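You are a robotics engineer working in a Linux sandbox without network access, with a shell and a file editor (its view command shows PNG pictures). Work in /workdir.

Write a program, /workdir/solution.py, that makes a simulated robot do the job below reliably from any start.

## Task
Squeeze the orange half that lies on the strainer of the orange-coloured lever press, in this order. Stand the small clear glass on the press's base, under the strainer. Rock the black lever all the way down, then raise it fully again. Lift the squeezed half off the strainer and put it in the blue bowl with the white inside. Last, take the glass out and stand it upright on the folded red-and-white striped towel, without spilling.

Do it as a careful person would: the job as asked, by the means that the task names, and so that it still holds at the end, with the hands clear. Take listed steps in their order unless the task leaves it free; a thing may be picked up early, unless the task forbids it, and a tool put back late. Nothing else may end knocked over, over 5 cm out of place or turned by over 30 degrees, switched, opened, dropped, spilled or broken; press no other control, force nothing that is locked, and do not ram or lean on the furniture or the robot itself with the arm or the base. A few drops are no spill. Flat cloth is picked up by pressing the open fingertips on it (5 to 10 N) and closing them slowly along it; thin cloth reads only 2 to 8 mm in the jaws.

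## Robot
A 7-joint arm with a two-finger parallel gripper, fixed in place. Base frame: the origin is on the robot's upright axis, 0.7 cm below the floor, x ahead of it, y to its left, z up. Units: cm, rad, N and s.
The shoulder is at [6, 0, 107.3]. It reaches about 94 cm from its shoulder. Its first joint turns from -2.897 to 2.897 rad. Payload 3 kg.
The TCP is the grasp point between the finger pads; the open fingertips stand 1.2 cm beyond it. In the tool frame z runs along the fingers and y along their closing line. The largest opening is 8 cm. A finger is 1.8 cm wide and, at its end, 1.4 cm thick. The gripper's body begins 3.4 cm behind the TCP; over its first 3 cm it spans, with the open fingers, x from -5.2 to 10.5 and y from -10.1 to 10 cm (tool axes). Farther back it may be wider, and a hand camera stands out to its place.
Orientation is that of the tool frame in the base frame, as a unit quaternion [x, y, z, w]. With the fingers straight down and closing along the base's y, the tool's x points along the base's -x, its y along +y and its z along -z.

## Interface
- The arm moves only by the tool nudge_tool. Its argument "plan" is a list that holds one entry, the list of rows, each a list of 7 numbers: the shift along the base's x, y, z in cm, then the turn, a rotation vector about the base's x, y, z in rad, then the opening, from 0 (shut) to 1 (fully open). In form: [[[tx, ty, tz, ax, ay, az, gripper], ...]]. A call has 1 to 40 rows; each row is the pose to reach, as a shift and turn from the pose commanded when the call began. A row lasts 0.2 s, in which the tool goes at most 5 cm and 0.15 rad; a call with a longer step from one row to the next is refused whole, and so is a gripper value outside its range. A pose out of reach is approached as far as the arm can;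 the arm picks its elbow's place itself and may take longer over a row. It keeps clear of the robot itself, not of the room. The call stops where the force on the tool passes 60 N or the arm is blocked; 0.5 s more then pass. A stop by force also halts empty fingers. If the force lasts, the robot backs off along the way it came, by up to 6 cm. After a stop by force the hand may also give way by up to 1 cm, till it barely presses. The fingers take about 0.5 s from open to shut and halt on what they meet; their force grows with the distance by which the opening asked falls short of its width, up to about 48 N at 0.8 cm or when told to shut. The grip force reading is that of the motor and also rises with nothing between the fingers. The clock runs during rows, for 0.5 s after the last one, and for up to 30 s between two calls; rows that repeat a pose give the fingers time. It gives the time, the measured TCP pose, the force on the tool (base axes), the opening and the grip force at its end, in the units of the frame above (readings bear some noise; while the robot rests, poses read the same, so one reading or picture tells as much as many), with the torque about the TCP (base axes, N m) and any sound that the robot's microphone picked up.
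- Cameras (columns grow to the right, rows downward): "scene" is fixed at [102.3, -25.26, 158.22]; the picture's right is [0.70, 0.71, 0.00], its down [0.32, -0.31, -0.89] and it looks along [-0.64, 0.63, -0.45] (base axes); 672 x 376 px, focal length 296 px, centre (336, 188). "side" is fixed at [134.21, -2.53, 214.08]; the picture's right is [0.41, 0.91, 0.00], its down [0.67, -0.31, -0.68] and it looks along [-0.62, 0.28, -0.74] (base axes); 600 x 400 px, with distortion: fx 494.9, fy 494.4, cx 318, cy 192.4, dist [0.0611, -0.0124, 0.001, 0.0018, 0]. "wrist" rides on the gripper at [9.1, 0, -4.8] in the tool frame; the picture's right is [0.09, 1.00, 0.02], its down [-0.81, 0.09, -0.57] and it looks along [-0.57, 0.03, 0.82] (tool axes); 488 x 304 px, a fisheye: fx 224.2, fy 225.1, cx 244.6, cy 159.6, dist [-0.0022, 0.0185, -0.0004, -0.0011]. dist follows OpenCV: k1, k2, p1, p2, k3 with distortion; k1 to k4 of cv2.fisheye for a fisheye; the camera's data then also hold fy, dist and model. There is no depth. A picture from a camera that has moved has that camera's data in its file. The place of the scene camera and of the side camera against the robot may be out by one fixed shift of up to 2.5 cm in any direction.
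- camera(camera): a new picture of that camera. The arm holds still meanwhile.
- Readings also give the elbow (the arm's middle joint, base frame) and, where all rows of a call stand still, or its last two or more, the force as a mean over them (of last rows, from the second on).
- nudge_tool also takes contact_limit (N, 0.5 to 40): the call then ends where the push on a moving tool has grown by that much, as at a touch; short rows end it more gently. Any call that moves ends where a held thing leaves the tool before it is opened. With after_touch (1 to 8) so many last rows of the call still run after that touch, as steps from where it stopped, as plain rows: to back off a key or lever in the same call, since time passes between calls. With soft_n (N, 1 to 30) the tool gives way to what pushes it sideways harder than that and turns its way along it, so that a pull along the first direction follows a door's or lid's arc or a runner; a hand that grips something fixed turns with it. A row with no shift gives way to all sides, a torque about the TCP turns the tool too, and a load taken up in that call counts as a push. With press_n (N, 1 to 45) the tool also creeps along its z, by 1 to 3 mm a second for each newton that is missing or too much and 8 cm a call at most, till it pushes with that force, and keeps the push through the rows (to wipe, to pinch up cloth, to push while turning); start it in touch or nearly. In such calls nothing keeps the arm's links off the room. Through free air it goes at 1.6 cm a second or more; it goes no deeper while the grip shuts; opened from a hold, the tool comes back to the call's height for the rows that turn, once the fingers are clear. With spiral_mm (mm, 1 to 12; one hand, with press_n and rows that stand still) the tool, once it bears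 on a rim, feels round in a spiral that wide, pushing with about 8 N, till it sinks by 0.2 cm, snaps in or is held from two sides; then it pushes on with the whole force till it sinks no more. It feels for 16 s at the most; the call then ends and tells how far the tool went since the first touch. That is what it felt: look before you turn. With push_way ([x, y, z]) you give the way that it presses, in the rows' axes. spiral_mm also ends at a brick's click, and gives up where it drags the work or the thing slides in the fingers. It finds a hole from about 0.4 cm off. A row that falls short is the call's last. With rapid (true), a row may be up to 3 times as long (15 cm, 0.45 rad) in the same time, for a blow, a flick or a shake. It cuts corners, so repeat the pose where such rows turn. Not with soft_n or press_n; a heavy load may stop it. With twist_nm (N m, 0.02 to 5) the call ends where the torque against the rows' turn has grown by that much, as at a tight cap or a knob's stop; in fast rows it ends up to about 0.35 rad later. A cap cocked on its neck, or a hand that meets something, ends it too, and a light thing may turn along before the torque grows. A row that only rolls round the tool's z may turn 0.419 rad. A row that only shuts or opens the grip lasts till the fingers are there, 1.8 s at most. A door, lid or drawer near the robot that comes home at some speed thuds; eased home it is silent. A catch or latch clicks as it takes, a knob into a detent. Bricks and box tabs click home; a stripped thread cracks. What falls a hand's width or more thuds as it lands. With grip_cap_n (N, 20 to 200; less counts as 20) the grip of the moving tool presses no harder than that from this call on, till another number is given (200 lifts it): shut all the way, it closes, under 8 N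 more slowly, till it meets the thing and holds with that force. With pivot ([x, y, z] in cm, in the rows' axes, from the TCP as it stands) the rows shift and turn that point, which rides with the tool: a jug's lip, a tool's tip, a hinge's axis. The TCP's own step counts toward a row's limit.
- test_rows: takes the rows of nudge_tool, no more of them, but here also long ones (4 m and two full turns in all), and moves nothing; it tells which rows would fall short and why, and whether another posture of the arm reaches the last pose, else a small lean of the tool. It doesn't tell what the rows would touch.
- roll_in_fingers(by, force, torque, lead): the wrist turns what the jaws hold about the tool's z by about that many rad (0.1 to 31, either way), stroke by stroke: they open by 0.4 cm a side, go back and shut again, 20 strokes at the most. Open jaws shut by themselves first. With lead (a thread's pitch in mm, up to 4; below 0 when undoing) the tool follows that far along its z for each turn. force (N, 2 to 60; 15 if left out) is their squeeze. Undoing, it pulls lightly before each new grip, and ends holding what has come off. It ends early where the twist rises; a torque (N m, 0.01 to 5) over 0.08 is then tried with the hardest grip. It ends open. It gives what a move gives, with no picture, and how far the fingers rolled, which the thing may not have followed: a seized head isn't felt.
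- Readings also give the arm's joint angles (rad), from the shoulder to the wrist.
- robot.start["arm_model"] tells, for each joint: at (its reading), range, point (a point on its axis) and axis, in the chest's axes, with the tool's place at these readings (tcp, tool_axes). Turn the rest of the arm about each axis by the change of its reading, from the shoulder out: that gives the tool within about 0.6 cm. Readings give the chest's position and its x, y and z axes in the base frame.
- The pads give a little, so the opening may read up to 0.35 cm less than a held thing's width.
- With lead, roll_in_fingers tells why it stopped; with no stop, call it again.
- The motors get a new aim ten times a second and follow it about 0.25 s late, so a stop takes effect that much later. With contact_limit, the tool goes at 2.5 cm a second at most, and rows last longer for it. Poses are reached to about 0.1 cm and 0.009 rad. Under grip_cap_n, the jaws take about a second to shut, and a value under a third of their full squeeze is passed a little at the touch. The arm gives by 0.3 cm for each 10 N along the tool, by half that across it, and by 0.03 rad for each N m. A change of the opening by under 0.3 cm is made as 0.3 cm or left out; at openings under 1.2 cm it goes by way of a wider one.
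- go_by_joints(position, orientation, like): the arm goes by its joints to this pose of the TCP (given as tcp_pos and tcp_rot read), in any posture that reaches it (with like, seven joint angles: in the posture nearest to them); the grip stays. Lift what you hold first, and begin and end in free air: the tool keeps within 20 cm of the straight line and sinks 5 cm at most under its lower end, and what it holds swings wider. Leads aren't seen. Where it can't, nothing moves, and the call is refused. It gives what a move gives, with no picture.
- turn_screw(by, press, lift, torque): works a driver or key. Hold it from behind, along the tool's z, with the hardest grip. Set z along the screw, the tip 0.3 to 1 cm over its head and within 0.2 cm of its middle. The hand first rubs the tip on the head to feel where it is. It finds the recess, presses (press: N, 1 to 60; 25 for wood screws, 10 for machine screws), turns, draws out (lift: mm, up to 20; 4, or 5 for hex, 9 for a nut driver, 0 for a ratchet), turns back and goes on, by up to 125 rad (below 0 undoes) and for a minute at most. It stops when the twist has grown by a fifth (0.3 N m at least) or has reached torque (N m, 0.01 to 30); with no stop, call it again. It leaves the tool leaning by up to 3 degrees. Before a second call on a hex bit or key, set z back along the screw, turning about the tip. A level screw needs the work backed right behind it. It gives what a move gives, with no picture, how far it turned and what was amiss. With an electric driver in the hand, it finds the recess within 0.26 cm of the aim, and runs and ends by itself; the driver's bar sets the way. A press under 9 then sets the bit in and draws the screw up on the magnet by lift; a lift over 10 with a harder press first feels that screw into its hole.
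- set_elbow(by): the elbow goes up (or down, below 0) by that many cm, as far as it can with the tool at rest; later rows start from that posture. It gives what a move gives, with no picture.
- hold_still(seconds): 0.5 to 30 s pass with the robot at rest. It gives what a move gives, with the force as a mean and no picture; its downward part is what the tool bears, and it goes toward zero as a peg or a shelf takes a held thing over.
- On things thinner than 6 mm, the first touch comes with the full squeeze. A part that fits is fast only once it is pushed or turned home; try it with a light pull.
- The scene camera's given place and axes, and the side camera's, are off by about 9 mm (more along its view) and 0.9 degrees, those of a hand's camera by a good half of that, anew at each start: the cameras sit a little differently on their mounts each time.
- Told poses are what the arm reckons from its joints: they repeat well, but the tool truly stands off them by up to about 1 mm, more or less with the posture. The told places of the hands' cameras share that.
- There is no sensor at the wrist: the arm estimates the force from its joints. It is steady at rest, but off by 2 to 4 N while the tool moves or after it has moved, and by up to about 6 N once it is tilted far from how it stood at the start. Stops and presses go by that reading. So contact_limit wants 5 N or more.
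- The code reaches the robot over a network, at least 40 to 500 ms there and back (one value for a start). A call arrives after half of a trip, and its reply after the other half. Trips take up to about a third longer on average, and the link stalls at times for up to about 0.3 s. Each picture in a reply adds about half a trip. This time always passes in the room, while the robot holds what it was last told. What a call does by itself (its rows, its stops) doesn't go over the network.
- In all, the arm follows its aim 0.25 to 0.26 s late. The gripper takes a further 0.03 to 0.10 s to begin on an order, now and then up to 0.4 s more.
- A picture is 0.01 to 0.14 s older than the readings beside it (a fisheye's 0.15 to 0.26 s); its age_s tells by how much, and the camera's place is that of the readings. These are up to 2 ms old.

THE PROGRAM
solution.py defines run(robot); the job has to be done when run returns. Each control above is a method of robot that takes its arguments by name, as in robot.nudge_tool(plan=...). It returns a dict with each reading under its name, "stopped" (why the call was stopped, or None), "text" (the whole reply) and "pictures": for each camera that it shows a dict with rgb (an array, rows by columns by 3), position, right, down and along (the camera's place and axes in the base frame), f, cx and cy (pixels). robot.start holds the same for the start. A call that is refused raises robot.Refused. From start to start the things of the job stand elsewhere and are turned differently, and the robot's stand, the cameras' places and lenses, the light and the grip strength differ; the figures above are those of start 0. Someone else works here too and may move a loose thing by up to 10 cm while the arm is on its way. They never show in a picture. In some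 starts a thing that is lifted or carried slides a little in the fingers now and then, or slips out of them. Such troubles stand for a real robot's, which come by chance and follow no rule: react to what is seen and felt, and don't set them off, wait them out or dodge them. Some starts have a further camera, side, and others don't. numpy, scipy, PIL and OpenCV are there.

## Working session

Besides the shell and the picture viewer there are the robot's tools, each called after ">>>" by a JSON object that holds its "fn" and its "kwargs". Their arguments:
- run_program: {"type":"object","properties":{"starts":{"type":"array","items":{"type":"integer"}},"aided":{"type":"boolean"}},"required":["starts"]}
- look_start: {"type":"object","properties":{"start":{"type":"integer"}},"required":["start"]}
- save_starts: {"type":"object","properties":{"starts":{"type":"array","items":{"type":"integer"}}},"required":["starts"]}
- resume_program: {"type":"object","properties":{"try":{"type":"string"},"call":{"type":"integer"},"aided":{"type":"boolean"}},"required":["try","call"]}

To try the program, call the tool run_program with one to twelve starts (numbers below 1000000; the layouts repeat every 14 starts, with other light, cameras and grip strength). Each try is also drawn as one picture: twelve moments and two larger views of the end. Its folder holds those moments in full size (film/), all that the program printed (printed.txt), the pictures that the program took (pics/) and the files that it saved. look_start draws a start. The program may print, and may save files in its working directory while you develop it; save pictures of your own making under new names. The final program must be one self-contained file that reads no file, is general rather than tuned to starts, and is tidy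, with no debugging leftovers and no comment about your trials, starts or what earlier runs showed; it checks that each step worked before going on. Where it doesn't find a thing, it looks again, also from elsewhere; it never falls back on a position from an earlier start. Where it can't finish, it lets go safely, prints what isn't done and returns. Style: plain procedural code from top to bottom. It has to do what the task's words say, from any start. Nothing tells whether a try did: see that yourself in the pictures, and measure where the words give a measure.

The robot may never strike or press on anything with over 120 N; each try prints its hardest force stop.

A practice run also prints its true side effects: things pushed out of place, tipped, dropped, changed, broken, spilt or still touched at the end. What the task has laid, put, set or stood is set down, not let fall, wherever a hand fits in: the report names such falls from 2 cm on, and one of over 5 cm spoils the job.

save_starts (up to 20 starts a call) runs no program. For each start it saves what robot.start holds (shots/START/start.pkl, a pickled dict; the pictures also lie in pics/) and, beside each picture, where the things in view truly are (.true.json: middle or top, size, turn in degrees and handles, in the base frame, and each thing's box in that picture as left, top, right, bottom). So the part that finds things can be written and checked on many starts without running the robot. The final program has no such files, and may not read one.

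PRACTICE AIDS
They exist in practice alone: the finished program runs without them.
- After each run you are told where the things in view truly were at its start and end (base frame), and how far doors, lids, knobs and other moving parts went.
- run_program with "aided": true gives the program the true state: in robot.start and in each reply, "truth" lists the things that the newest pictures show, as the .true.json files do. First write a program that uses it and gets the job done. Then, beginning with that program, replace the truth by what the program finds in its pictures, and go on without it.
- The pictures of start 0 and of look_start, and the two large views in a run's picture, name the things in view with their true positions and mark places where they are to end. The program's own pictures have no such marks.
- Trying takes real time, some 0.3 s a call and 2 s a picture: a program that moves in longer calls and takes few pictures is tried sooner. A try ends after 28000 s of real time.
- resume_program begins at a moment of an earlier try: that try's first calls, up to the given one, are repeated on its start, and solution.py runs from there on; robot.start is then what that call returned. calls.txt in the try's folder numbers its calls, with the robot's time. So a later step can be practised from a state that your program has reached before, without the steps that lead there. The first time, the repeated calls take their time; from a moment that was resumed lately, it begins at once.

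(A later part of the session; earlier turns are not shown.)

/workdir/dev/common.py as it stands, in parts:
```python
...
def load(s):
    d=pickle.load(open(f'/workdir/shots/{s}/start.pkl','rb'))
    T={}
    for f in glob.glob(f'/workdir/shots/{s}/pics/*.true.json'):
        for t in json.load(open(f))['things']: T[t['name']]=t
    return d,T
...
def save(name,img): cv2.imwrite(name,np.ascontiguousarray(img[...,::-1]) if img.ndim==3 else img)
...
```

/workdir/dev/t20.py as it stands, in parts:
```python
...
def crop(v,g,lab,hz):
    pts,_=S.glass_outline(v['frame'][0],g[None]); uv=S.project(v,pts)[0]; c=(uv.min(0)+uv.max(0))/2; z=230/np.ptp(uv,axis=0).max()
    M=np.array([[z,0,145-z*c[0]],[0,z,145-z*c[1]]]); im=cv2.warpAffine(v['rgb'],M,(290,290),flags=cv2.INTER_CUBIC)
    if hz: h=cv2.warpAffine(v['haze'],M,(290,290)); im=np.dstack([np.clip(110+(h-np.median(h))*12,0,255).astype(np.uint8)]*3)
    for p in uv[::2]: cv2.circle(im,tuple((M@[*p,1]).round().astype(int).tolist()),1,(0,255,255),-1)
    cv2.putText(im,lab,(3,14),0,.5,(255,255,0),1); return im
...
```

```bash
cd /workdir && ls runs/027_start217/pics | grep png | tr '\n' ' '; python3 - <<'E'
from PIL import Image
import glob
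ims=[]
for s in (217,213):
    fs=sorted(glob.glob(f'/workdir/runs/027_start{s}/pics/*wrist.png'))
    print(s,len(fs))
    for k in (-14,-8,-3):
        im=Image.open(fs[k]).crop((134,70,354,290)).resize((440,440),Image.LANCZOS); ims.append(im); print(fs[k])
W=Image.new('RGB',(1320,880))
for i,im in enumerate(ims): W.paste(im,(440*(i%3),440*(i//3)))
W.save('/workdir/dev/z.png')
E
```

```text
000_scene.png 000_side.png 000_wrist.png 004_wrist.png 006_wrist.png 010_wrist.png 013_wrist.png 017_wrist.png 020_wrist.png 024_wrist.png 027_wrist.png 032_wrist.png 037_wrist.png 041_wrist.png 046_wrist.png 049_wrist.png 051_wrist.png 054_wrist.png 065_wrist.png 073_wrist.png 075_wrist.png 077_wrist.png 082_wrist.png 085_wrist.png 087_wrist.png 089_wrist.png 095_wrist.png 103_wrist.png 105_wrist.png 107_wrist.png 118_wrist.png 161_wrist.png 168_wrist.png 173_wrist.png 176_wrist.png 178_wrist.png 180_wrist.png 195_wrist.png 197_wrist.png 203_wrist.png 205_wrist.png 207_wrist.png 217 40
/workdir/runs/027_start217/pics/105_wrist.png
/workdir/runs/027_start217/pics/176_wrist.png
/workdir/runs/027_start217/pics/203_wrist.png
213 32
/workdir/runs/027_start213/pics/075_wrist.png
/workdir/runs/027_start213/pics/151_wrist.png
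/workdir/runs/027_start213/pics/176_wrist.png
```

View /workdir/dev/z.png

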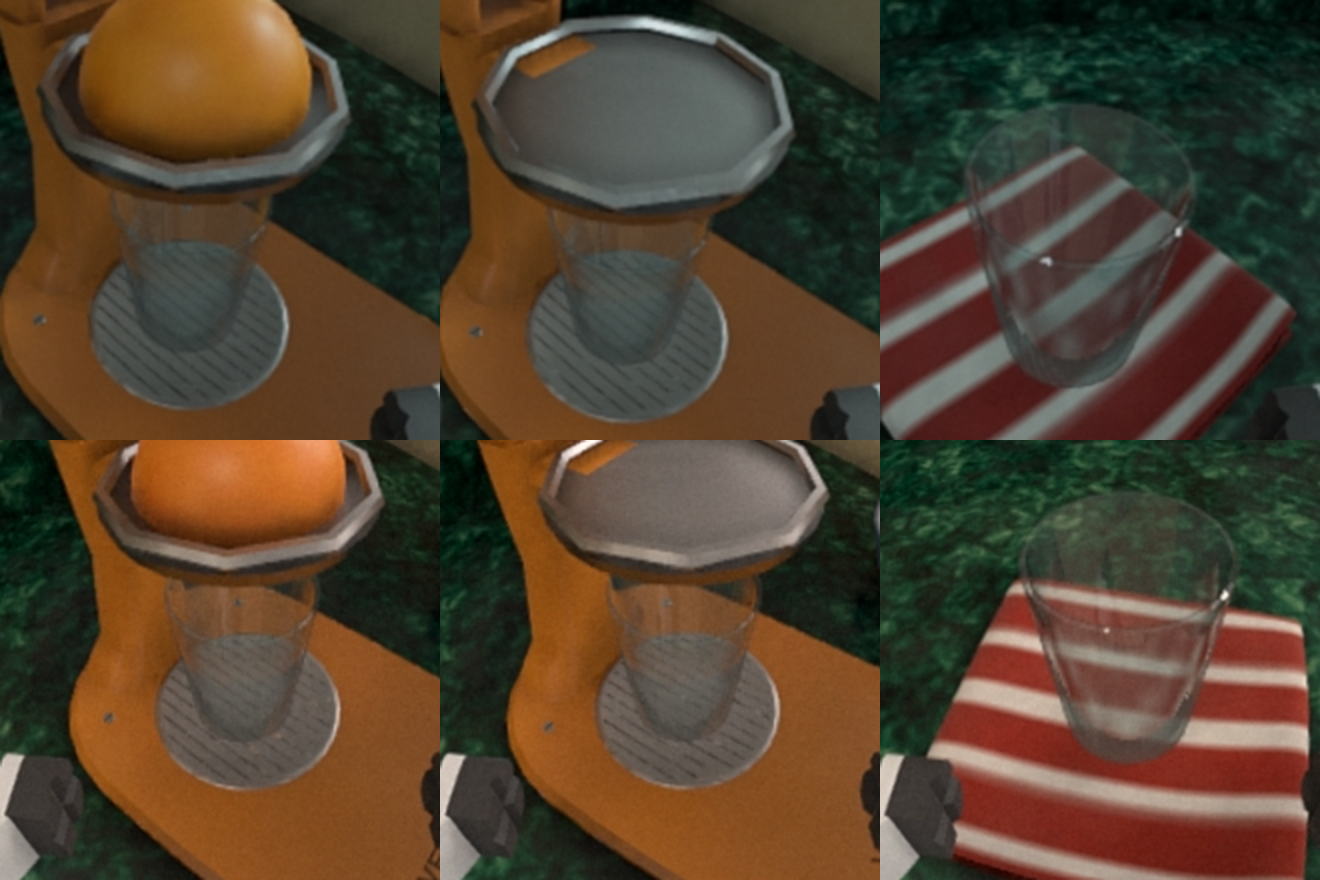

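```bash
cd /workdir && ls shots/0 shots/0/pics; python3 - <<'E'
import json,glob,pickle
f=glob.glob('/workdir/shots/0/**/*.true.json',recursive=True)
print(open(f[0]).read()[:1800])
E
ls runs | tr '\n' ' ' | cut -c1-2500; sed -n 1,60p dev/harness.py
```

```text
shots/0:
pics
start.pkl

shots/0/pics:
000_scene.json
000_scene.png
000_scene.true.json
000_side.json
000_side.png
000_side.true.json
000_wrist.json
000_wrist.png
000_wrist.true.json
{"time_s": 0.0, "things": [{"name": "juice glass", "centre": [19.5, 40.1, 96.5], "size": [6.5, 6.2, 8.9], "yaw": -15.0, "tilt": 0, "foot_top_z": [92.1, 101.0], "box": [295, 40, 328, 70]}, {"name": "citrus press stand", "top": [55.4, 60.9, 94.1], "size": [9.0, 9.0], "yaw": 6.0}, {"name": "citrus press lever", "centre": [55.3, 62.0, 124.8], "handles": [[55.7, 58.1, 133.1]], "moves": "turns", "axis": [0.99, 0.1, 0.0], "pivot": [54.6, 68.6, 113.3], "now": -62.0, "shut_open": [-62.0, 0.0], "box": [360, 200, 387, 276]}, {"name": "orange half", "centre": [55.4, 61.2, 109.0], "size": [7.2, 7.2, 3.5], "yaw": 96.0, "tilt": 0, "foot_top_z": [107.3, 110.8], "box": [342, 182, 364, 202]}, {"name": "cereal bowl", "centre": [76.3, 29.9, 95.1], "size": [15.0, 14.3, 5.9], "yaw": -45.0, "tilt": 0, "foot_top_z": [92.1, 98.0], "box": [228, 191, 267, 222]}, {"name": "folded tea towel", "centre": [21.7, 74.6, 92.9], "size": [15.8, 16.4, 1.7], "yaw": -128.0, "tilt": 0, "foot_top_z": [92.0, 93.8], "box": [368, 40, 429, 117]}]}
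002_start5 005_start5 006_start5 007_start5 008_start5 009_start0 009_start4 009_start5 009_start8 010_start1 010_start10 010_start11 010_start12 010_start13 010_start2 010_start3 010_start4 010_start6 010_start7 010_start8 010_start9 011_start14 011_start17 011_start18 011_start26 012_start14 013_start14 014_start14 015_start14 016_start14 017_start14 017_start15 017_start16 017_start19 017_start20 017_start21 017_start22 017_start23 017_start24 017_start25 017_start27 017_start32 018_start16 018_start20 018_start21 018_start26 018_start28 018_start29 018_start30 018_start31 018_start33 018_start34 018_start35 018_start40 019_start26 020_start26 021_start16 021_start26 021_start36 021_start37 021_start38 021_start39 021_start41 021_start42 021_start43 021_start44 021_start45 021_start46 022_start37 022_start44 022_start47 022_start48 022_start49 022_start50 022_start52 022_start53 023_start49 024_start51 024_start54 024_start55 024_start56 024_start57 024_start58 024_start59 024_start60 024_start61 024_start62 024_start63 024_start64 025_start65 025_start66 025_start67 025_start68 025_start69 025_start70 026_start72 026_start78 026_start80 027_start210 027_start211 027_start212 027_start213 027_start214 027_start215 027_start216 027_start217 027_start218 027_start219 027_start220 027_start221 
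import pickle, sys, time, traceback, numpy as np
np.set_printoptions(precision=2,suppress=True,linewidth=200)
class Rec:
    def __init__(s,robot):
        s.r=robot; s.start=robot.start; s.Refused=robot.Refused; s.log=[('start',{},dict(robot.start))]; s.T={}; s.tr(robot.start); s.job=None
    def tr(s,d):
        for t in d.get('truth') or []: s.T[t['name']]=t
    def __getattr__(s,name):
        def f(**k):
            fr=sys._getframe(1); st=[]
            while fr:
                if fr.f_code.co_filename.endswith('sol.py') and fr.f_code.co_name!='<genexpr>':
                    st.append(f'{fr.f_code.co_name}:{fr.f_lineno}'); s.job=fr.f_locals.get('job',s.job)
                fr=fr.f_back
            extra={'stack':st[::-1][1:],'job':{a:b for a,b in (s.job or {}).items() if a in ('press','room','glass','towel','bowl','mount','counter','glass height','fit','orange','sag','bulge')}}
            try: d=getattr(s.r,name)(**k)
            except s.Refused as e:
                s.log.append(('refused',k,dict(extra,stopped='REFUSED '+name+' '+str(e),text='',pictures={}))); raise
            s.log.append((name,k,dict(d,**extra))); s.tr(d); return d
        return f
def go(robot,patch=None,after=None):
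    import sol as S
    r=Rec(robot); t=time.process_time()
    if patch: patch(S,r)
    try:
        try: S.run(r)
        except Exception: traceback.print_exc(limit=-3,file=sys.stdout)
        if after: after(S,r)
    finally:
        pickle.dump(r.log,open('log.pkl','wb')); open('sol.txt','w').write(open(S.__file__).read()); print('cpu',round(time.process_time()-t))
def watch(S,r):
    """log every find with its fit and its error against the truth"""
    from common import truepress
    N={'find_glass':'juice glass','find_towel':'folded tea towel','find_bowl':'cereal bowl','find_orange':'orange half'}
    def wrap(n):
        g=getattr(S,n)
        def f(job,views,*a):
            job['fit']=None; t=time.process_time(); x=g(job,views,*a); t=time.process_time()-t; e=None
            try:
                if n=='calibrate': e=job['counter']-r.T['citrus press stand']['top'][2]+2
                elif x is not None and n in N: e=S.apart(x,np.array(r.T[N[n]]['centre']))
                elif x is not None and 'press' in n: P=truepress(S,r.T); e=np.r_[S.apart(x[0],P[0]),np.degrees(S.azimuth(P[1].T@x[1][:,0]))]
                elif x is not None and n=='find_room':
                    e=np.r_[S.to_local(x,job['shoulder'])[:2],np.degrees(S.azimuth(x[1][:,1]))]
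                if n=='find_glass' and len(views)>4 and x is not None: e=np.r_[e,job['glass height']-r.T['juice glass']['size'][2]]
            except KeyError: e=np.nan
            r.log[-1][2].setdefault('finds',[]).append((n,len(views),job['fit'],e,x,t)); return x
        setattr(S,n,f)
    for n in list(N)+['fit_press','find_press','calibrate','find_room']: wrap(n)
def peek(S,r):
    r.hold_still(seconds=2); r.camera(camera='wrist'); r.camera(camera='scene')
def dropper(S,r):
    """practice only: let go of the orange once, at a random row of its carry"""
    watch(S,r)
    rng=np.random.default_rng(int(abs(r.start['pictures']['scene']['position'][0])*1000)); left=[int(rng.integers(6,38))]; real=r.r
    class Wrap:
        def __getattr__(s,n): return getattr(real,n)
        def nudge_tool(s,plan,**k):
            fr=sys._getframe(1); st=[]
            while fr: st.append(fr.f_code.co_name); fr=fr.f_back
```

```bash
cd /workdir && python3 - <<'E'
import pickle,glob,numpy as np
from PIL import Image
names=set(); keys=set(); res=[]
for f in sorted(glob.glob('runs/0[012]*/log.pkl')):
    if not any(k in f for k in ('009_','010_','018_')): continue
    try: L=pickle.load(open(f,'rb'))
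    except Exception as e: continue
    mx=0
    for n,k,d in L:
        for t in d.get('truth') or []:
            names.add(t['name'])
            if t['name']=='juice glass': keys|=set(t)
        st=' '.join(d.get('stack',[]))
        if 'lever' in st and 'ft_force' in d: mx=max(mx,np.linalg.norm(d['ft_force']))
    res.append((round(mx,1),f))
print(sorted(res)[-6:]); print(names); print(keys)
ims=[]
for m,f in sorted(res)[-6:]:
    fs=sorted(glob.glob(f.replace('log.pkl','pics/*wrist.png')))
    ims.append(Image.open(fs[-3]).crop((114,44,374,304)).resize((390,390),Image.LANCZOS))
W=Image.new('RGB',(1170,780))
for i,im in enumerate(ims): W.paste(im,(390*(i%3),390*(i//3)))
W.save('/workdir/dev/z.png')
E
```

```text
[(np.float64(32.2), 'runs/010_start1/log.pkl'), (np.float64(32.3), 'runs/010_start13/log.pkl'), (np.float64(32.4), 'runs/009_start8/log.pkl'), (np.float64(34.0), 'runs/018_start28/log.pkl'), (np.float64(34.5), 'runs/010_start4/log.pkl'), (np.float64(35.9), 'runs/010_start11/log.pkl')]
{'dishwasher start button', 'soup spoon', 'disposal switch', 'dishwasher cycle button', 'citrus press', 'teaspoon', 'citrus press stand', 'fork', 'cereal bowl', 'outlet test button', 'juice glass', 'folded tea towel', 'orange half', 'flatware drawer', 'outlet reset button', 'citrus press lever', 'flatware tray'}
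{'foot_top_z', 'tilt', 'name', 'yaw', 'centre', 'size'}
```

View /workdir/dev/z.png

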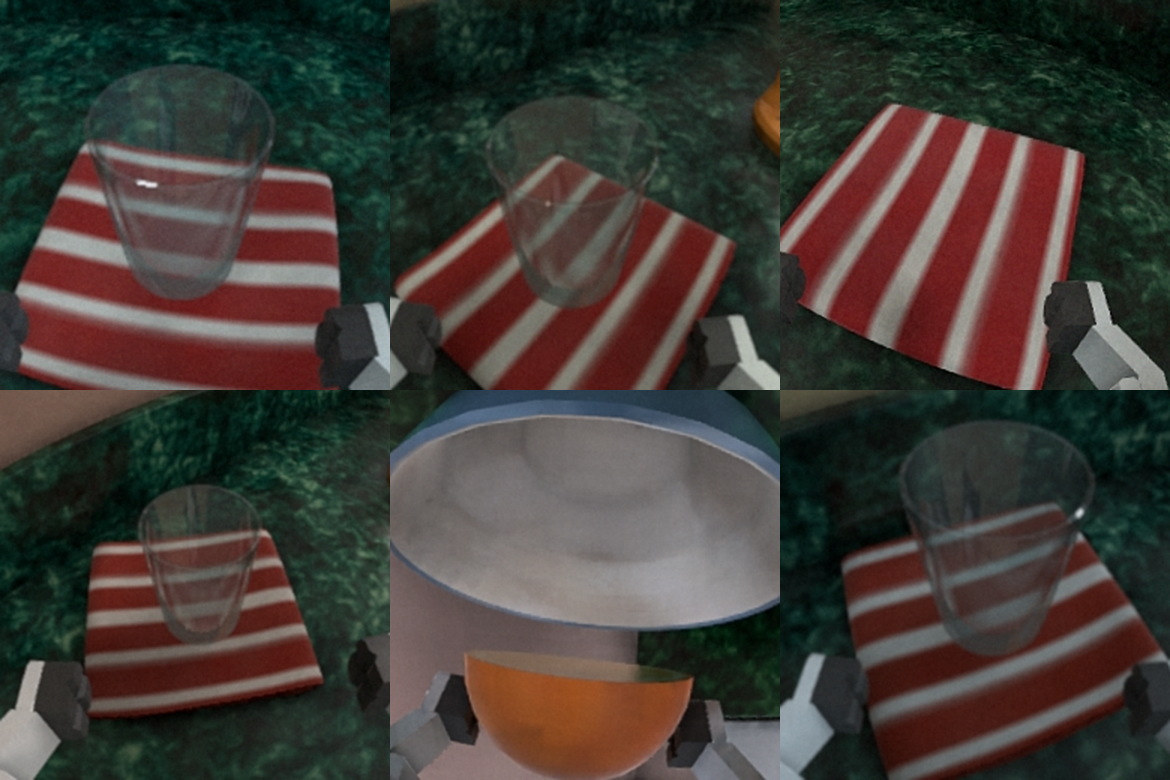

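```bash
cd /workdir && cmp solution.py dev/sol.py && echo same
```

```text
same
```

>>> {"fn": "run_program", "kwargs": {"starts": [222,223,1400,2815,4230,5645,7060,8475,9890,11305,12720,14135], "aided": false}}

```text
start 222: the program ran to its end; ended at 303 s after 157 calls; force stops 0; side effects: none; picture: runs/028_start222/film.png
truly, at the start (base frame, cm): juice glass middle [-1.0, 45.0, 95.3], turned -75.0 degrees; citrus press stand top [27.1, 55.6, 92.7], turned 7.0 degrees; citrus press lever middle [27.0, 56.7, 123.5], turned to -62.0 degrees (shut -62.0, open 0.0); orange half middle [27.1, 55.9, 107.7], turned 97.0 degrees; cereal bowl middle [48.6, 56.2, 93.7], turned -84.0 degrees; folded tea towel middle [7.8, 73.3, 91.6], turned -153.0 degrees
truly, at the end (base frame, cm): juice glass middle [7.5, 72.4, 97.0], turned -14.0 degrees; citrus press stand top [27.1, 55.6, 92.7], turned 7.0 degrees; citrus press lever middle [26.9, 56.8, 123.5], turned to -62.0 degrees (shut -62.0, open 0.0); orange half middle [48.3, 56.3, 93.1], turned 96.0 degrees; cereal bowl middle [48.4, 56.2, 93.7], turned -84.0 degrees; folded tea towel middle [7.8, 73.3, 91.6], turned -153.0 degrees; citrus press middle [27.7, 50.0, 102.2], turned 7.0 degrees; outlet reset button middle [-24.5, 92.3, 113.0], slid to -0.0 (shut 0.0, open 0.2); outlet test button middle [-26.2, 92.4, 113.0], slid to -0.0 (shut 0.0, open 0.2)
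truly, parts that move: citrus press lever turns from -62 (shut) to 0 (open) degrees: -62 at the start, -62 to 0 on the way, -62 at the end; flatware drawer slides from 0 (shut) to 440 (open) mm: 0 at the start, 0 to 0 on the way, 0 at the end; dishwasher cycle button slides from 0 (shut) to 3 (open) mm: -0 at the start, -0 to -0 on the way, -0 at the end; outlet reset button slides from 0 (shut) to 2 (open) mm: -0 at the start, -0 to -0 on the way, -0 at the end; outlet test button slides from 0 (shut) to 2 (open) mm: -0 at the start, -0 to -0 on the way, -0 at the end
Done.

start 223: the program ran to its end; ended at 379 s after 167 calls; force stops 0; side effects: none; picture: runs/028_start223/film.png
truly, at the start (base frame, cm): juice glass middle [24.3, 37.7, 95.3], turned 159.0 degrees; citrus press stand top [60.2, 28.5, 92.8], turned -52.0 degrees; citrus press lever middle [61.1, 29.2, 123.6], turned to -62.0 degrees (shut -62.0, open 0.0); orange half middle [60.4, 28.7, 107.8], turned 38.0 degrees; cereal bowl middle [88.9, 11.6, 93.8], turned 48.0 degrees; folded tea towel middle [40.9, 52.1, 91.7], turned -113.0 degrees
truly, at the end (base frame, cm): juice glass middle [40.4, 51.3, 97.0], turned -171.0 degrees; citrus press stand top [60.2, 28.5, 92.8], turned -52.0 degrees; citrus press lever middle [61.1, 29.2, 123.6], turned to -62.0 degrees (shut -62.0, open 0.0); orange half middle [88.8, 11.8, 93.2], turned 47.0 degrees; cereal bowl middle [88.7, 11.7, 93.8], turned 48.0 degrees; folded tea towel middle [41.4, 52.1, 91.7], turned -111.0 degrees; outlet reset button middle [42.9, 85.1, 113.1], slid to -0.0 (shut 0.0, open 0.2); outlet test button middle [41.6, 86.2, 113.1], slid to -0.0 (shut 0.0, open 0.2); dishwasher cycle button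 middle [12.0, 29.4, 80.5], slid to -0.0 (shut 0.0, open 0.3); citrus press middle [55.7, 25.0, 102.3], turned -52.0 degrees; dishwasher start button middle [21.4, 21.9, 80.5], slid to -0.0 (shut 0.0, open 0.3)
truly, parts that move: citrus press lever turns from -62 (shut) to 0 (open) degrees: -62 at the start, -62 to 0 on the way, -62 at the end; dishwasher start button slides from 0 (shut) to 3 (open) mm: -0 at the start, -0 to -0 on the way, -0 at the end; flatware drawer slides from 0 (shut) to 440 (open) mm: 56.6 at the start, 56.6 to 56.6 on the way, 56.6 at the end; dishwasher cycle button slides from 0 (shut) to 3 (open) mm: -0 at the start, -0 to -0 on the way, -0 at the end; outlet reset button slides from 0 (shut) to 2 (open) mm: -0 at the start, -0 to -0 on the way, -0 at the end; outlet test button slides from 0 (shut) to 2 (open) mm: -0 at the start, -0 to -0 on the way, -0 at the end
The glass slipped out of the fingers.
Done.

start 1400: the program ran to its end; ended at 311 s after 142 calls; force stops 0; side effects: none; picture: runs/028_start1400/film.png
truly, at the start (base frame, cm): juice glass middle [19.5, 40.1, 96.5], turned -15.0 degrees; citrus press stand top [55.4, 60.9, 94.1], turned 6.0 degrees; citrus press lever middle [55.3, 62.0, 124.8], turned to -62.0 degrees (shut -62.0, open 0.0); orange half middle [55.4, 61.2, 109.0], turned 96.0 degrees; cereal bowl middle [76.3, 29.9, 95.1], turned -45.0 degrees; folded tea towel middle [21.7, 74.6, 92.9], turned -128.0 degrees
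truly, at the end (base frame, cm): juice glass middle [21.3, 73.7, 98.2], turned 45.0 degrees; citrus press stand top [55.4, 60.9, 94.1], turned 6.0 degrees; citrus press lever middle [55.3, 62.0, 124.8], turned to -62.0 degrees (shut -62.0, open 0.0); orange half middle [76.1, 30.2, 94.4], turned 23.0 degrees; cereal bowl middle [76.2, 30.1, 95.1], turned -45.0 degrees; folded tea towel middle [21.7, 74.6, 92.9], turned -128.0 degrees; outlet reset button middle [5.4, 89.1, 114.3], slid to -0.0 (shut 0.0, open 0.2); outlet test button middle [3.7, 89.2, 114.3], slid to -0.0 (shut 0.0, open 0.2)
truly, parts that move: citrus press lever turns from -62 (shut) to 0 (open) degrees: -62 at the start, -62 to -0 on the way, -62 at the end; dishwasher start button slides from 0 (shut) to 3 (open) mm: -0 at the start, -0 to -0 on the way, -0 at the end; flatware drawer slides from 0 (shut) to 440 (open) mm: 0 at the start, 0 to 0 on the way, 0 at the end; dishwasher cycle button slides from 0 (shut) to 3 (open) mm: -0 at the start, -0 to -0 on the way, -0 at the end; outlet reset button slides from 0 (shut) to 2 (open) mm: -0 at the start, -0 to -0 on the way, -0 at the end; outlet test button slides from 0 (shut) to 2 (open) mm: -0 at the start, -0 to -0 on the way, -0 at the end
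Done.

start 2815: the program ran to its end; ended at 321 s after 163 calls; force stops 0; side effects: none; picture: runs/028_start2815/film.png
truly, at the start (base frame, cm): juice glass middle [77.2, 28.9, 95.4], turned 160.0 degrees; citrus press stand top [75.8, 13.5, 93.0], turned -95.0 degrees; citrus press lever middle [76.9, 13.4, 123.8], turned to -62.0 degrees (shut -62.0, open 0.0); orange half middle [76.1, 13.5, 108.0], turned -5.0 degrees; cereal bowl middle [84.1, -8.0, 94.0], turned 4.0 degrees; folded tea towel middle [77.8, 45.4, 91.9], turned 175.0 degrees
truly, at the end (base frame, cm): juice glass middle [77.7, 45.7, 97.0], turned -179.0 degrees; citrus press stand top [75.8, 13.5, 93.0], turned -95.0 degrees; citrus press lever middle [76.9, 13.4, 123.8], turned to -62.0 degrees (shut -62.0, open 0.0); orange half middle [84.1, -7.7, 93.4], turned 36.0 degrees; cereal bowl middle [84.0, -7.8, 94.0], turned 4.0 degrees; folded tea towel middle [77.8, 45.4, 91.9], turned 175.0 degrees; citrus press middle [70.1, 14.0, 102.4], turned -95.0 degrees; outlet reset button middle [107.9, 56.3, 113.2], slid to -0.0 (shut 0.0, open 0.2); outlet test button middle [107.8, 58.0, 113.2], slid to -0.0 (shut 0.0, open 0.2)
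truly, parts that move: citrus press lever turns from -62 (shut) to 0 (open) degrees: -62 at the start, -62 to 0 on the way, -62 at the end; dishwasher cycle button slides from 0 (shut) to 3 (open) mm: -0 at the start, -0 to -0 on the way, -0 at the end; dishwasher start button slides from 0 (shut) to 3 (open) mm: -0 at the start, -0 to -0 on the way, -0 at the end; outlet reset button slides from 0 (shut) to 2 (open) mm: -0 at the start, -0 to -0 on the way, -0 at the end; outlet test button slides from 0 (shut) to 2 (open) mm: -0 at the start, -0 to -0 on the way, -0 at the end
Done.

start 4230: the program ran to its end; ended at 276 s after 142 calls; force stops 0; side effects: none; picture: runs/028_start4230/film.png
truly, at the start (base frame, cm): juice glass middle [61.0, -30.8, 94.7], turned -61.0 degrees; citrus press stand top [35.9, -63.3, 92.4], turned -145.0 degrees; citrus press lever middle [36.5, -64.3, 123.2], turned to -62.0 degrees (shut -62.0, open 0.0); orange half middle [36.0, -63.6, 107.4], turned -55.0 degrees; cereal bowl middle [16.7, -72.0, 93.4], turned -26.0 degrees; folded tea towel middle [70.3, -42.5, 91.3], turned -70.0 degrees
truly, at the end (base frame, cm): juice glass middle [69.6, -42.2, 96.3], turned -31.0 degrees; citrus press stand top [35.9, -63.2, 92.4], turned -146.0 degrees; citrus press lever middle [36.6, -64.2, 123.2], turned to -62.0 degrees (shut -62.0, open 0.0); orange half middle [16.8, -72.0, 92.8], turned -61.0 degrees; cereal bowl middle [16.7, -71.9, 93.4], turned -25.0 degrees; folded tea towel middle [70.3, -42.5, 91.3], turned -70.0 degrees; outlet reset button middle [93.1, -43.5, 112.7], slid to -0.0 (shut 0.0, open 0.2); outlet test button middle [94.2, -42.2, 112.7], slid to -0.0 (shut 0.0, open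 0.2); dishwasher cycle button middle [38.6, -10.6, 80.1], slid to -0.0 (shut 0.0, open 0.3)
truly, parts that move: citrus press lever turns from -62 (shut) to 0 (open) degrees: -62 at the start, -62 to -0 on the way, -62 at the end; dishwasher start button slides from 0 (shut) to 3 (open) mm: -0 at the start, -0 to -0 on the way, -0 at the end; flatware drawer slides from 0 (shut) to 440 (open) mm: 29.9 at the start, 29.9 to 29.9 on the way, 29.9 at the end; dishwasher cycle button slides from 0 (shut) to 3 (open) mm: -0 at the start, -0 to -0 on the way, -0 at the end; outlet reset button slides from 0 (shut) to 2 (open) mm: -0 at the start, -0 to -0 on the way, -0 at the end; outlet test button slides from 0 (shut) to 2 (open) mm: -0 at the start, -0 to -0 on the way, -0 at the end
Done.

start 5645: the program ran to its end; ended at 274 s after 143 calls; force stops 0; side effects: orange half broken; picture: runs/028_start5645/film.png
truly, at the start (base frame, cm): juice glass middle [34.8, 31.0, 94.8], turned -20.0 degrees; citrus press stand top [60.2, 40.3, 92.5], turned -27.0 degrees; citrus press lever middle [60.7, 41.3, 123.2], turned to -62.0 degrees (shut -62.0, open 0.0); orange half middle [60.3, 40.5, 107.4], turned 63.0 degrees; cereal bowl middle [72.2, 21.0, 93.5], turned 19.0 degrees; folded tea towel middle [26.5, 62.8, 91.3], turned 14.0 degrees
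truly, at the end (base frame, cm): juice glass middle [26.5, 62.6, 96.4], turned 43.0 degrees; citrus press stand top [60.2, 40.3, 92.5], turned -27.0 degrees; citrus press lever middle [60.7, 41.3, 123.2], turned to -62.0 degrees (shut -62.0, open 0.0); orange half middle [72.4, 21.2, 92.8], turned -2.0 degrees; cereal bowl middle [72.2, 21.1, 93.5], turned 19.0 degrees; folded tea towel middle [26.5, 62.8, 91.3], turned 14.0 degrees
truly, parts that move: citrus press lever turns from -62 (shut) to 0 (open) degrees: -62 at the start, -62 to -0 on the way, -62 at the end; flatware drawer slides from 0 (shut) to 440 (open) mm: 0 at the start, 0 to 0 on the way, 0 at the end; dishwasher start button slides from 0 (shut) to 3 (open) mm: -0 at the start, -0 to -0 on the way, -0 at the end
Done.

start 7060: the program ran to its end; ended at 312 s after 144 calls; force stops 0; side effects: none; picture: runs/028_start7060/film.png
truly, at the start (base frame, cm): juice glass middle [65.7, -23.4, 94.9], turned -36.0 degrees; citrus press stand top [61.3, -59.8, 92.6], turned -129.0 degrees; citrus press lever middle [62.2, -60.5, 123.4], turned to -62.0 degrees (shut -62.0, open 0.0); orange half middle [61.5, -60.0, 107.6], turned -39.0 degrees; cereal bowl middle [33.6, -85.1, 93.6], turned -104.0 degrees; folded tea towel middle [88.0, -34.4, 91.5], turned 132.0 degrees
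truly, at the end (base frame, cm): juice glass middle [87.3, -33.9, 96.6], turned -15.0 degrees; citrus press stand top [61.3, -59.8, 92.6], turned -129.0 degrees; citrus press lever middle [62.2, -60.5, 123.4], turned to -62.0 degrees (shut -62.0, open 0.0); orange half middle [33.8, -85.1, 93.0], turned -91.0 degrees; cereal bowl middle [33.8, -85.1, 93.6], turned -104.0 degrees; folded tea towel middle [88.0, -34.4, 91.5], turned 132.0 degrees; outlet reset button middle [114.6, -44.9, 112.9], slid to -0.0 (shut 0.0, open 0.2); dishwasher start button middle [55.6, -13.7, 80.3], slid to -0.0 (shut 0.0, open 0.3); outlet test button middle [115.8, -43.7, 112.9], slid to -0.0 (shut 0.0, open 0.2); citrus press middle [56.9, -56.2, 102.1], turned -129.0 degrees; side plate middle [111.5, -25.2, 141.4], turned -140.0 degrees; side plate middle [111.5, -25.2, 142.0], turned -138.0 degrees; side plate middle [111.5, -25.2, 142.6], turned -121.0 degrees; side plate middle [111.5, -25.2, 143.3], turned -104.0 degrees
truly, parts that move: citrus press lever turns from -62 (shut) to 0 (open) degrees: -62 at the start, -62 to 0 on the way, -62 at the end; flatware drawer slides from 0 (shut) to 440 (open) mm: 0 at the start, 0 to 0 on the way, 0 at the end; dishwasher start button slides from 0 (shut) to 3 (open) mm: -0 at the start, -0 to -0 on the way, -0 at the end; dishwasher cycle button slides from 0 (shut) to 3 (open) mm: -0 at the start, -0 to -0 on the way, -0 at the end; outlet reset button slides from 0 (shut) to 2 (open) mm: -0 at the start, -0 to -0 on the way, -0 at the end; outlet test button slides from 0 (shut) to 2 (open) mm: -0 at the start, -0 to -0 on the way, -0 at the end
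Done.

start 8475: the program ran to its end; ended at 350 s after 160 calls; force stops 0; side effects: none; picture: runs/028_start8475/film.png
truly, at the start (base frame, cm): juice glass middle [63.2, -27.0, 94.9], turned -125.0 degrees; citrus press stand top [55.2, -48.7, 92.4], turned -139.0 degrees; citrus press lever middle [55.9, -49.6, 123.2], turned to -62.0 degrees (shut -62.0, open 0.0); orange half middle [55.4, -49.0, 107.4], turned -49.0 degrees; cereal bowl middle [31.2, -69.9, 93.4], turned 70.0 degrees; folded tea towel middle [86.0, -33.7, 91.3], turned -92.0 degrees
truly, at the end (base frame, cm): juice glass middle [85.3, -33.1, 96.6], turned -158.0 degrees; citrus press stand top [55.2, -48.7, 92.4], turned -139.0 degrees; citrus press lever middle [56.0, -49.6, 123.2], turned to -62.0 degrees (shut -62.0, open 0.0); orange half middle [31.4, -69.8, 92.8], turned -90.0 degrees; cereal bowl middle [31.3, -69.8, 93.4], turned 70.0 degrees; folded tea towel middle [86.0, -33.7, 91.3], turned -92.0 degrees; citrus press middle [51.5, -44.4, 101.8], turned -139.0 degrees; outlet reset button middle [117.6, -23.7, 112.6], slid to -0.0 (shut 0.0, open 0.2); outlet test button middle [118.7, -22.4, 112.6], slid to -0.0 (shut 0.0, open 0.2)
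truly, parts that move: citrus press lever turns from -62 (shut) to 0 (open) degrees: -62 at the start, -62 to 0 on the way, -62 at the end; flatware drawer slides from 0 (shut) to 440 (open) mm: 0 at the start, 0 to 0 on the way, 0 at the end; dishwasher start button slides from 0 (shut) to 3 (open) mm: -0 at the start, -0 to -0 on the way, -0 at the end; dishwasher cycle button slides from 0 (shut) to 3 (open) mm: -0 at the start, -0 to -0 on the way, -0 at the end; outlet reset button slides from 0 (shut) to 2 (open) mm: -0 at the start, -0 to -0 on the way, -0 at the end; outlet test button slides from 0 (shut) to 2 (open) mm: -0 at the start, -0 to -0 on the way, -0 at the end
Done.

start 9890: the program ran to its end; ended at 172 s after 109 calls; force stops 0; side effects: juice glass tipped; juice glass was let fall 5 cm into its place; picture: runs/028_start9890/film.png
truly, at the start (base frame, cm): juice glass middle [30.7, 23.4, 96.0], turned -166.0 degrees; citrus press stand top [61.4, 30.1, 93.8], turned -31.0 degrees; citrus press lever middle [62.0, 31.0, 124.5], turned to -62.0 degrees (shut -62.0, open 0.0); orange half middle [61.6, 30.3, 108.7], turned 59.0 degrees; cereal bowl middle [80.4, 14.7, 94.8], turned -50.0 degrees; folded tea towel middle [44.5, 58.1, 92.6], turned -179.0 degrees
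truly, at the end (base frame, cm): juice glass middle [29.4, 27.6, 94.5], turned 157.0 degrees; citrus press stand top [61.4, 30.1, 93.8], turned -31.0 degrees; citrus press lever middle [62.0, 31.0, 124.5], turned to -62.0 degrees (shut -62.0, open 0.0); orange half middle [61.6, 30.3, 108.7], turned 59.0 degrees; cereal bowl middle [80.4, 14.7, 94.8], turned -50.0 degrees; folded tea towel middle [44.5, 58.1, 92.6], turned -179.0 degrees
truly, parts that move: citrus press lever turns from -62 (shut) to 0 (open) degrees: -62 at the start, -62 to -62 on the way, -62 at the end; dishwasher start button slides from 0 (shut) to 3 (open) mm: -0 at the start, -0 to -0 on the way, -0 at the end; dishwasher cycle button slides from 0 (shut) to 3 (open) mm: -0 at the start, -0 to -0 on the way, -0 at the end
The glass slipped out of the fingers.
Stopped: I can't find the glass. Not done: standing the glass under the strainer, rocking the lever, putting the orange half in the bowl, standing the glass on the towel.

start 11305: the program ran to its end; ended at 312 s after 141 calls; force stops 0; side effects: none; picture: runs/028_start11305/film.png
truly, at the start (base frame, cm): juice glass middle [46.8, 9.5, 94.7], turned 1.0 degrees; citrus press stand top [75.4, -9.2, 92.5], turned -76.0 degrees; citrus press lever middle [76.5, -8.9, 123.3], turned to -62.0 degrees (shut -62.0, open 0.0); orange half middle [75.7, -9.1, 107.5], turned 14.0 degrees; cereal bowl middle [59.4, -33.9, 93.5], turned 101.0 degrees; folded tea towel middle [77.7, 23.1, 91.4], turned 31.0 degrees
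truly, at the end (base frame, cm): juice glass middle [76.9, 22.7, 96.4], turned 58.0 degrees; citrus press stand top [75.5, -9.1, 92.5], turned -77.0 degrees; citrus press lever middle [76.6, -8.8, 123.3], turned to -62.0 degrees (shut -62.0, open 0.0); orange half middle [59.7, -33.9, 92.9], turned -54.0 degrees; cereal bowl middle [59.5, -33.8, 93.5], turned 101.0 degrees; folded tea towel middle [77.7, 23.1, 91.4], turned 31.0 degrees; citrus press middle [69.9, -10.4, 101.9], turned -77.0 degrees
truly, parts that move: citrus press lever turns from -62 (shut) to 0 (open) degrees: -62 at the start, -62 to 0 on the way, -62 at the end; flatware drawer slides from 0 (shut) to 440 (open) mm: 0 at the start, 0 to 0 on the way, 0 at the end
Done.

start 12720: the program ran to its end; ended at 302 s after 146 calls; force stops 0; side effects: none; picture: runs/028_start12720/film.png
truly, at the start (base frame, cm): juice glass middle [7.6, 61.1, 96.2], turned 8.0 degrees; citrus press stand top [23.8, 45.2, 93.5], turned -34.0 degrees; citrus press lever middle [24.4, 46.2, 124.3], turned to -62.0 degrees (shut -62.0, open 0.0); orange half middle [23.9, 45.5, 108.5], turned 56.0 degrees; cereal bowl middle [42.6, 35.9, 94.5], turned 118.0 degrees; folded tea towel middle [-0.6, 80.7, 92.4], turned 150.0 degrees
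truly, at the end (base frame, cm): juice glass middle [-0.6, 80.4, 97.8], turned 38.0 degrees; citrus press stand top [23.7, 45.2, 93.5], turned -34.0 degrees; citrus press lever middle [24.4, 46.2, 124.3], turned to -62.0 degrees (shut -62.0, open 0.0); orange half middle [42.7, 35.9, 93.9], turned 43.0 degrees; cereal bowl middle [42.6, 35.9, 94.5], turned 118.0 degrees; folded tea towel middle [-0.6, 80.7, 92.4], turned 150.0 degrees; dishwasher start button middle [-12.3, 45.6, 81.2], slid to -0.0 (shut 0.0, open 0.3); citrus press middle [20.5, 40.5, 103.0], turned -34.0 degrees; outlet reset button middle [10.4, 108.4, 113.8], slid to -0.0 (shut 0.0, open 0.2); outlet test button middle [9.1, 109.5, 113.8], slid to -0.0 (shut 0.0, open 0.2)
truly, parts that move: citrus press lever turns from -62 (shut) to 0 (open) degrees: -62 at the start, -62 to 0 on the way, -62 at the end; flatware drawer slides from 0 (shut) to 440 (open) mm: 0 at the start, 0 to 0 on the way, 0 at the end; dishwasher start button slides from 0 (shut) to 3 (open) mm: -0 at the start, -0 to -0 on the way, -0 at the end; outlet reset button slides from 0 (shut) to 2 (open) mm: -0 at the start, -0 to -0 on the way, -0 at the end; outlet test button slides from 0 (shut) to 2 (open) mm: -0 at the start, -0 to -0 on the way, -0 at the end
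Done.

start 14135: the program ran to its end; ended at 291 s after 141 calls; force stops 0; side effects: none; picture: runs/028_start14135/film.png
truly, at the start (base frame, cm): juice glass middle [34.0, 13.5, 95.1], turned 123.0 degrees; citrus press stand top [62.7, -15.4, 92.7], turned -93.0 degrees; citrus press lever middle [63.9, -15.5, 123.4], turned to -62.0 degrees (shut -62.0, open 0.0); orange half middle [63.0, -15.5, 107.6], turned -3.0 degrees; cereal bowl middle [59.3, -36.3, 93.7], turned -16.0 degrees; folded tea towel middle [71.6, 29.2, 91.5], turned -100.0 degrees
truly, at the end (base frame, cm): juice glass middle [71.1, 28.4, 96.8], turned -177.0 degrees; citrus press stand top [62.7, -15.4, 92.7], turned -93.0 degrees; citrus press lever middle [63.9, -15.4, 123.4], turned to -62.0 degrees (shut -62.0, open 0.0); orange half middle [59.4, -36.4, 93.0], turned -54.0 degrees; cereal bowl middle [59.3, -36.3, 93.7], turned -16.0 degrees; folded tea towel middle [71.6, 29.2, 91.5], turned -100.0 degrees; outlet reset button middle [88.0, 57.9, 112.9], slid to -0.0 (shut 0.0, open 0.2); outlet test button middle [87.8, 59.6, 112.9], slid to -0.0 (shut 0.0, open 0.2); dishwasher start button middle [27.8, 29.1, 80.3], slid to -0.0 (shut 0.0, open 0.3)
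truly, parts that move: citrus press lever turns from -62 (shut) to 0 (open) degrees: -62 at the start, -62 to 0 on the way, -62 at the end; flatware drawer slides from 0 (shut) to 440 (open) mm: 0 at the start, 0 to 0 on the way, 0 at the end; dishwasher start button slides from 0 (shut) to 3 (open) mm: -0 at the start, -0 to -0 on the way, -0 at the end; dishwasher cycle button slides from 0 (shut) to 3 (open) mm: -0 at the start, -0 to -0 on the way, -0 at the end; outlet reset button slides from 0 (shut) to 2 (open) mm: -0 at the start, -0 to -0 on the way, -0 at the end; outlet test button slides from 0 (shut) to 2 (open) mm: -0 at the start, -0 to -0 on the way, -0 at the end
Done.
```

```bash
cd /workdir; cat dev/wrap.py; cp dev/wrap.py solution.py; sed -n 28,110p runs/028_start9890/calls.txt | tr '\n' ';'; ls runs/028_start9890/pics | grep png | tr '\n' ' '; cat dev/show.py; cat dev/t29.py; cat dev/t28.py
```

```text
import sys
sys.path.insert(0,'/workdir/dev')
import harness
def run(robot): harness.go(robot,harness.watch,harness.peek)
28 37.3 s go_by_joints;29 39.1 s go_by_joints;30 40.2 s nudge_tool;31 40.4 s camera;32 42.3 s go_by_joints;33 43.4 s nudge_tool;34 43.6 s camera;35 57.6 s go_by_joints;36 59.5 s go_by_joints;37 61.1 s go_by_joints;38 62.3 s nudge_tool;39 62.5 s camera;40 64.7 s go_by_joints;41 65.8 s nudge_tool;42 66.1 s camera;43 68.2 s go_by_joints;44 69.3 s nudge_tool;45 69.5 s camera;46 71.2 s go_by_joints;47 72.4 s nudge_tool;48 72.6 s camera;49 74.3 s go_by_joints;50 75.4 s nudge_tool;51 75.6 s camera;52 77.7 s go_by_joints;53 78.8 s nudge_tool;54 79.0 s camera;55 81.9 s go_by_joints;56 83.7 s go_by_joints;57 84.8 s nudge_tool;58 85.0 s camera;59 87.0 s go_by_joints;60 88.8 s go_by_joints;61 90.0 s nudge_tool;62 90.2 s camera;63 92.0 s go_by_joints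;64 93.1 s nudge_tool;65 93.3 s camera;66 105.8 s go_by_joints;67 107.0 s nudge_tool;68 108.1 s nudge_tool;69 108.3 s camera;70 112.5 s nudge_tool;71 112.7 s camera;72 116.2 s nudge_tool;73 116.5 s camera;74 118.6 s nudge_tool;75 118.8 s camera;76 121.8 s nudge_tool;77 123.9 s nudge_tool;78 126.1 s nudge_tool;79 127.8 s hold_still;80 130.2 s nudge_tool;81 132.5 s nudge_tool;82 132.7 s camera;83 135.6 s nudge_tool;84 135.8 s camera;85 138.3 s nudge_tool;86 138.5 s camera;87 141.2 s go_by_joints;88 143.1 s go_by_joints;89 144.2 s nudge_tool;90 144.5 s camera;91 146.8 s go_by_joints;92 147.9 s nudge_tool;93 148.1 s camera;94 150.3 s go_by_joints;95 152.3 s go_by_joints;96 153.5 s nudge_tool;97 153.7 s camera;98 156.1 s go_by_joints;99 157.2 s nudge_tool;100 157.4 s camera;101 160.1 s go_by_joints;102 161.9 s go_by_joints;103 163.0 s nudge_tool;104 163.2 s camera;105 166.9 s go_by_joints;106 168.7 s go_by_joints;107 170.4 s go_by_joints;108 171.5 s nudge_tool;109 171.8 s camera;000_scene.png 000_side.png 000_wrist.png 004_wrist.png 006_wrist.png 010_wrist.png 013_wrist.png 017_wrist.png 021_wrist.png 024_wrist.png 028_wrist.png 033_wrist.png 038_wrist.png 041_wrist.png 047_wrist.png 051_wrist.png 054_wrist.png 058_wrist.png 061_wrist.png 065_wrist.png 070_wrist.png 075_wrist.png 078_wrist.png 083_wrist.png 086_wrist.png 088_wrist.png 091_wrist.png 099_wrist.png 102_wrist.png 104_wrist.png 109_wrist.png 112_wrist.png 117_wrist.png 120_wrist.png 125_wrist.png 131_wrist.png from common import *
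import sys
from scipy.spatial.transform import Rotation as Rot
if __name__=='__main__':
  L=runlog(sys.argv[1]); a,b=(int(sys.argv[2]),int(sys.argv[3])) if len(sys.argv)>3 else (0,999)
  if a<0: a+=len(L)
  if b<0: b+=len(L)
  for i,(n,k,d) in enumerate(L):
    if not(a<=i<=b) or i==0: continue
    d['stack']=[x for x in d['stack'] if x[0]!='<']
    P=d['job'].get('press') or (np.zeros(3),np.eye(3)); s='>'.join(x.split(':')[0][:9]+(':'+x.split(':')[1] if j==len(d['stack'][:2])-1 or j==0 else '') for j,x in enumerate(d['stack'][:2]))
    if 'tcp_pos' in d:
        R=P[1].T@Rot.from_quat(d['tcp_rot']).as_matrix()
        print(i,s,n[:2],'p',np.round((d['tcp_pos']-P[0])@P[1],1),'yp',round(np.degrees(np.arctan2(-R[0,2],R[1,2]))),round(np.degrees(np.arcsin(-R[2,2]))),'F',np.round(np.array(d['ft_force'])@P[1]).astype(int),'o',d['opening'],(d['stopped'] or '').replace('the force on the tool changed by as much as was asked','TOUCH').split('; the comm')[0][8:150],*[l for l in d['text'].split('\n') if 'heard' in l])
    else:
        print(i,s,n[:3],k.get('camera',''),d['stopped'] or '',*[f"{t['name'][:6]}{np.round((t['centre']-P[0])@P[1],1)}t{t['tilt']}" for t in d.get('truth') or [] if t['name'] in('juice glass','orange half')],*[f"lev {t['now']}" for t in d.get('truth') or [] if 'lever' in t['name'] and t['now']!=-62])
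from common import *
import sys
from scipy.spatial.transform import Rotation as Rot
from rep import dirs
for a in sys.argv[1:]:
  for D in dirs(a):
    L=runlog(D); o=[]; lo=None; lp=None
    for i,(n,k,d) in enumerate(L[1:],1):
        st=' '.join(d['stack'])
        if 'tcp_pos' in d: p=np.array(d['tcp_pos']); R=Rot.from_quat(d['tcp_rot']).as_matrix(); op=d['opening']
        if 'stand_glass' in st and 'plan' in k and k['plan'][0][0][6]==0:
            if 'grip_cap_n' in k: o.append(f"| {d['grasp_force']:.0f}N"); t0=d['t']; lo=None
            if lo is None or abs(lo-op)>.011: o.append(f"{op}@{d['t']-t0:.0f}s"); lo=op
        if 'stand_glass' in st and n=='camera' and 4<op<7.5:
            for t in d.get('truth',[]):
                if t['name']=='juice glass':
                    q=(t['centre']-p)@R
                    if lp is None or np.abs(q-lp).max()>.15 or t['tilt']>1: o.append(str(q.round(1))+f"t{t['tilt']}"); lp=q
    print(D[-11:],*o)
from common import *
import sys
from scipy.spatial.transform import Rotation as Rot
from rep import dirs
for a in sys.argv[1:]:
  for D in dirs(a):
    L=runlog(D); o=[]; sz=None
    for i,(n,k,d) in enumerate(L[1:],1):
        st=' '.join(d['stack'])
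        if 'tcp_pos' in d: p=np.array(d['tcp_pos']); R=Rot.from_quat(d['tcp_rot']).as_matrix(); op=d['opening']
        if 'put_orange' in st and n!='camera' and 'plan' in k and k['plan'][0][0][6]==0: o.append(f"{d['opening']}/{d['grasp_force']:.0f}")
        if 'put_orange' in st and n=='camera' and 4<op<7.5:
            for t in d.get('truth',[]):
                if t['name']=='orange half': o.append(str(((t['centre']-p)@R).round(1))+f"t{t['tilt']}"); sz=t['size']
    print(D[-11:],sz,*o)
```

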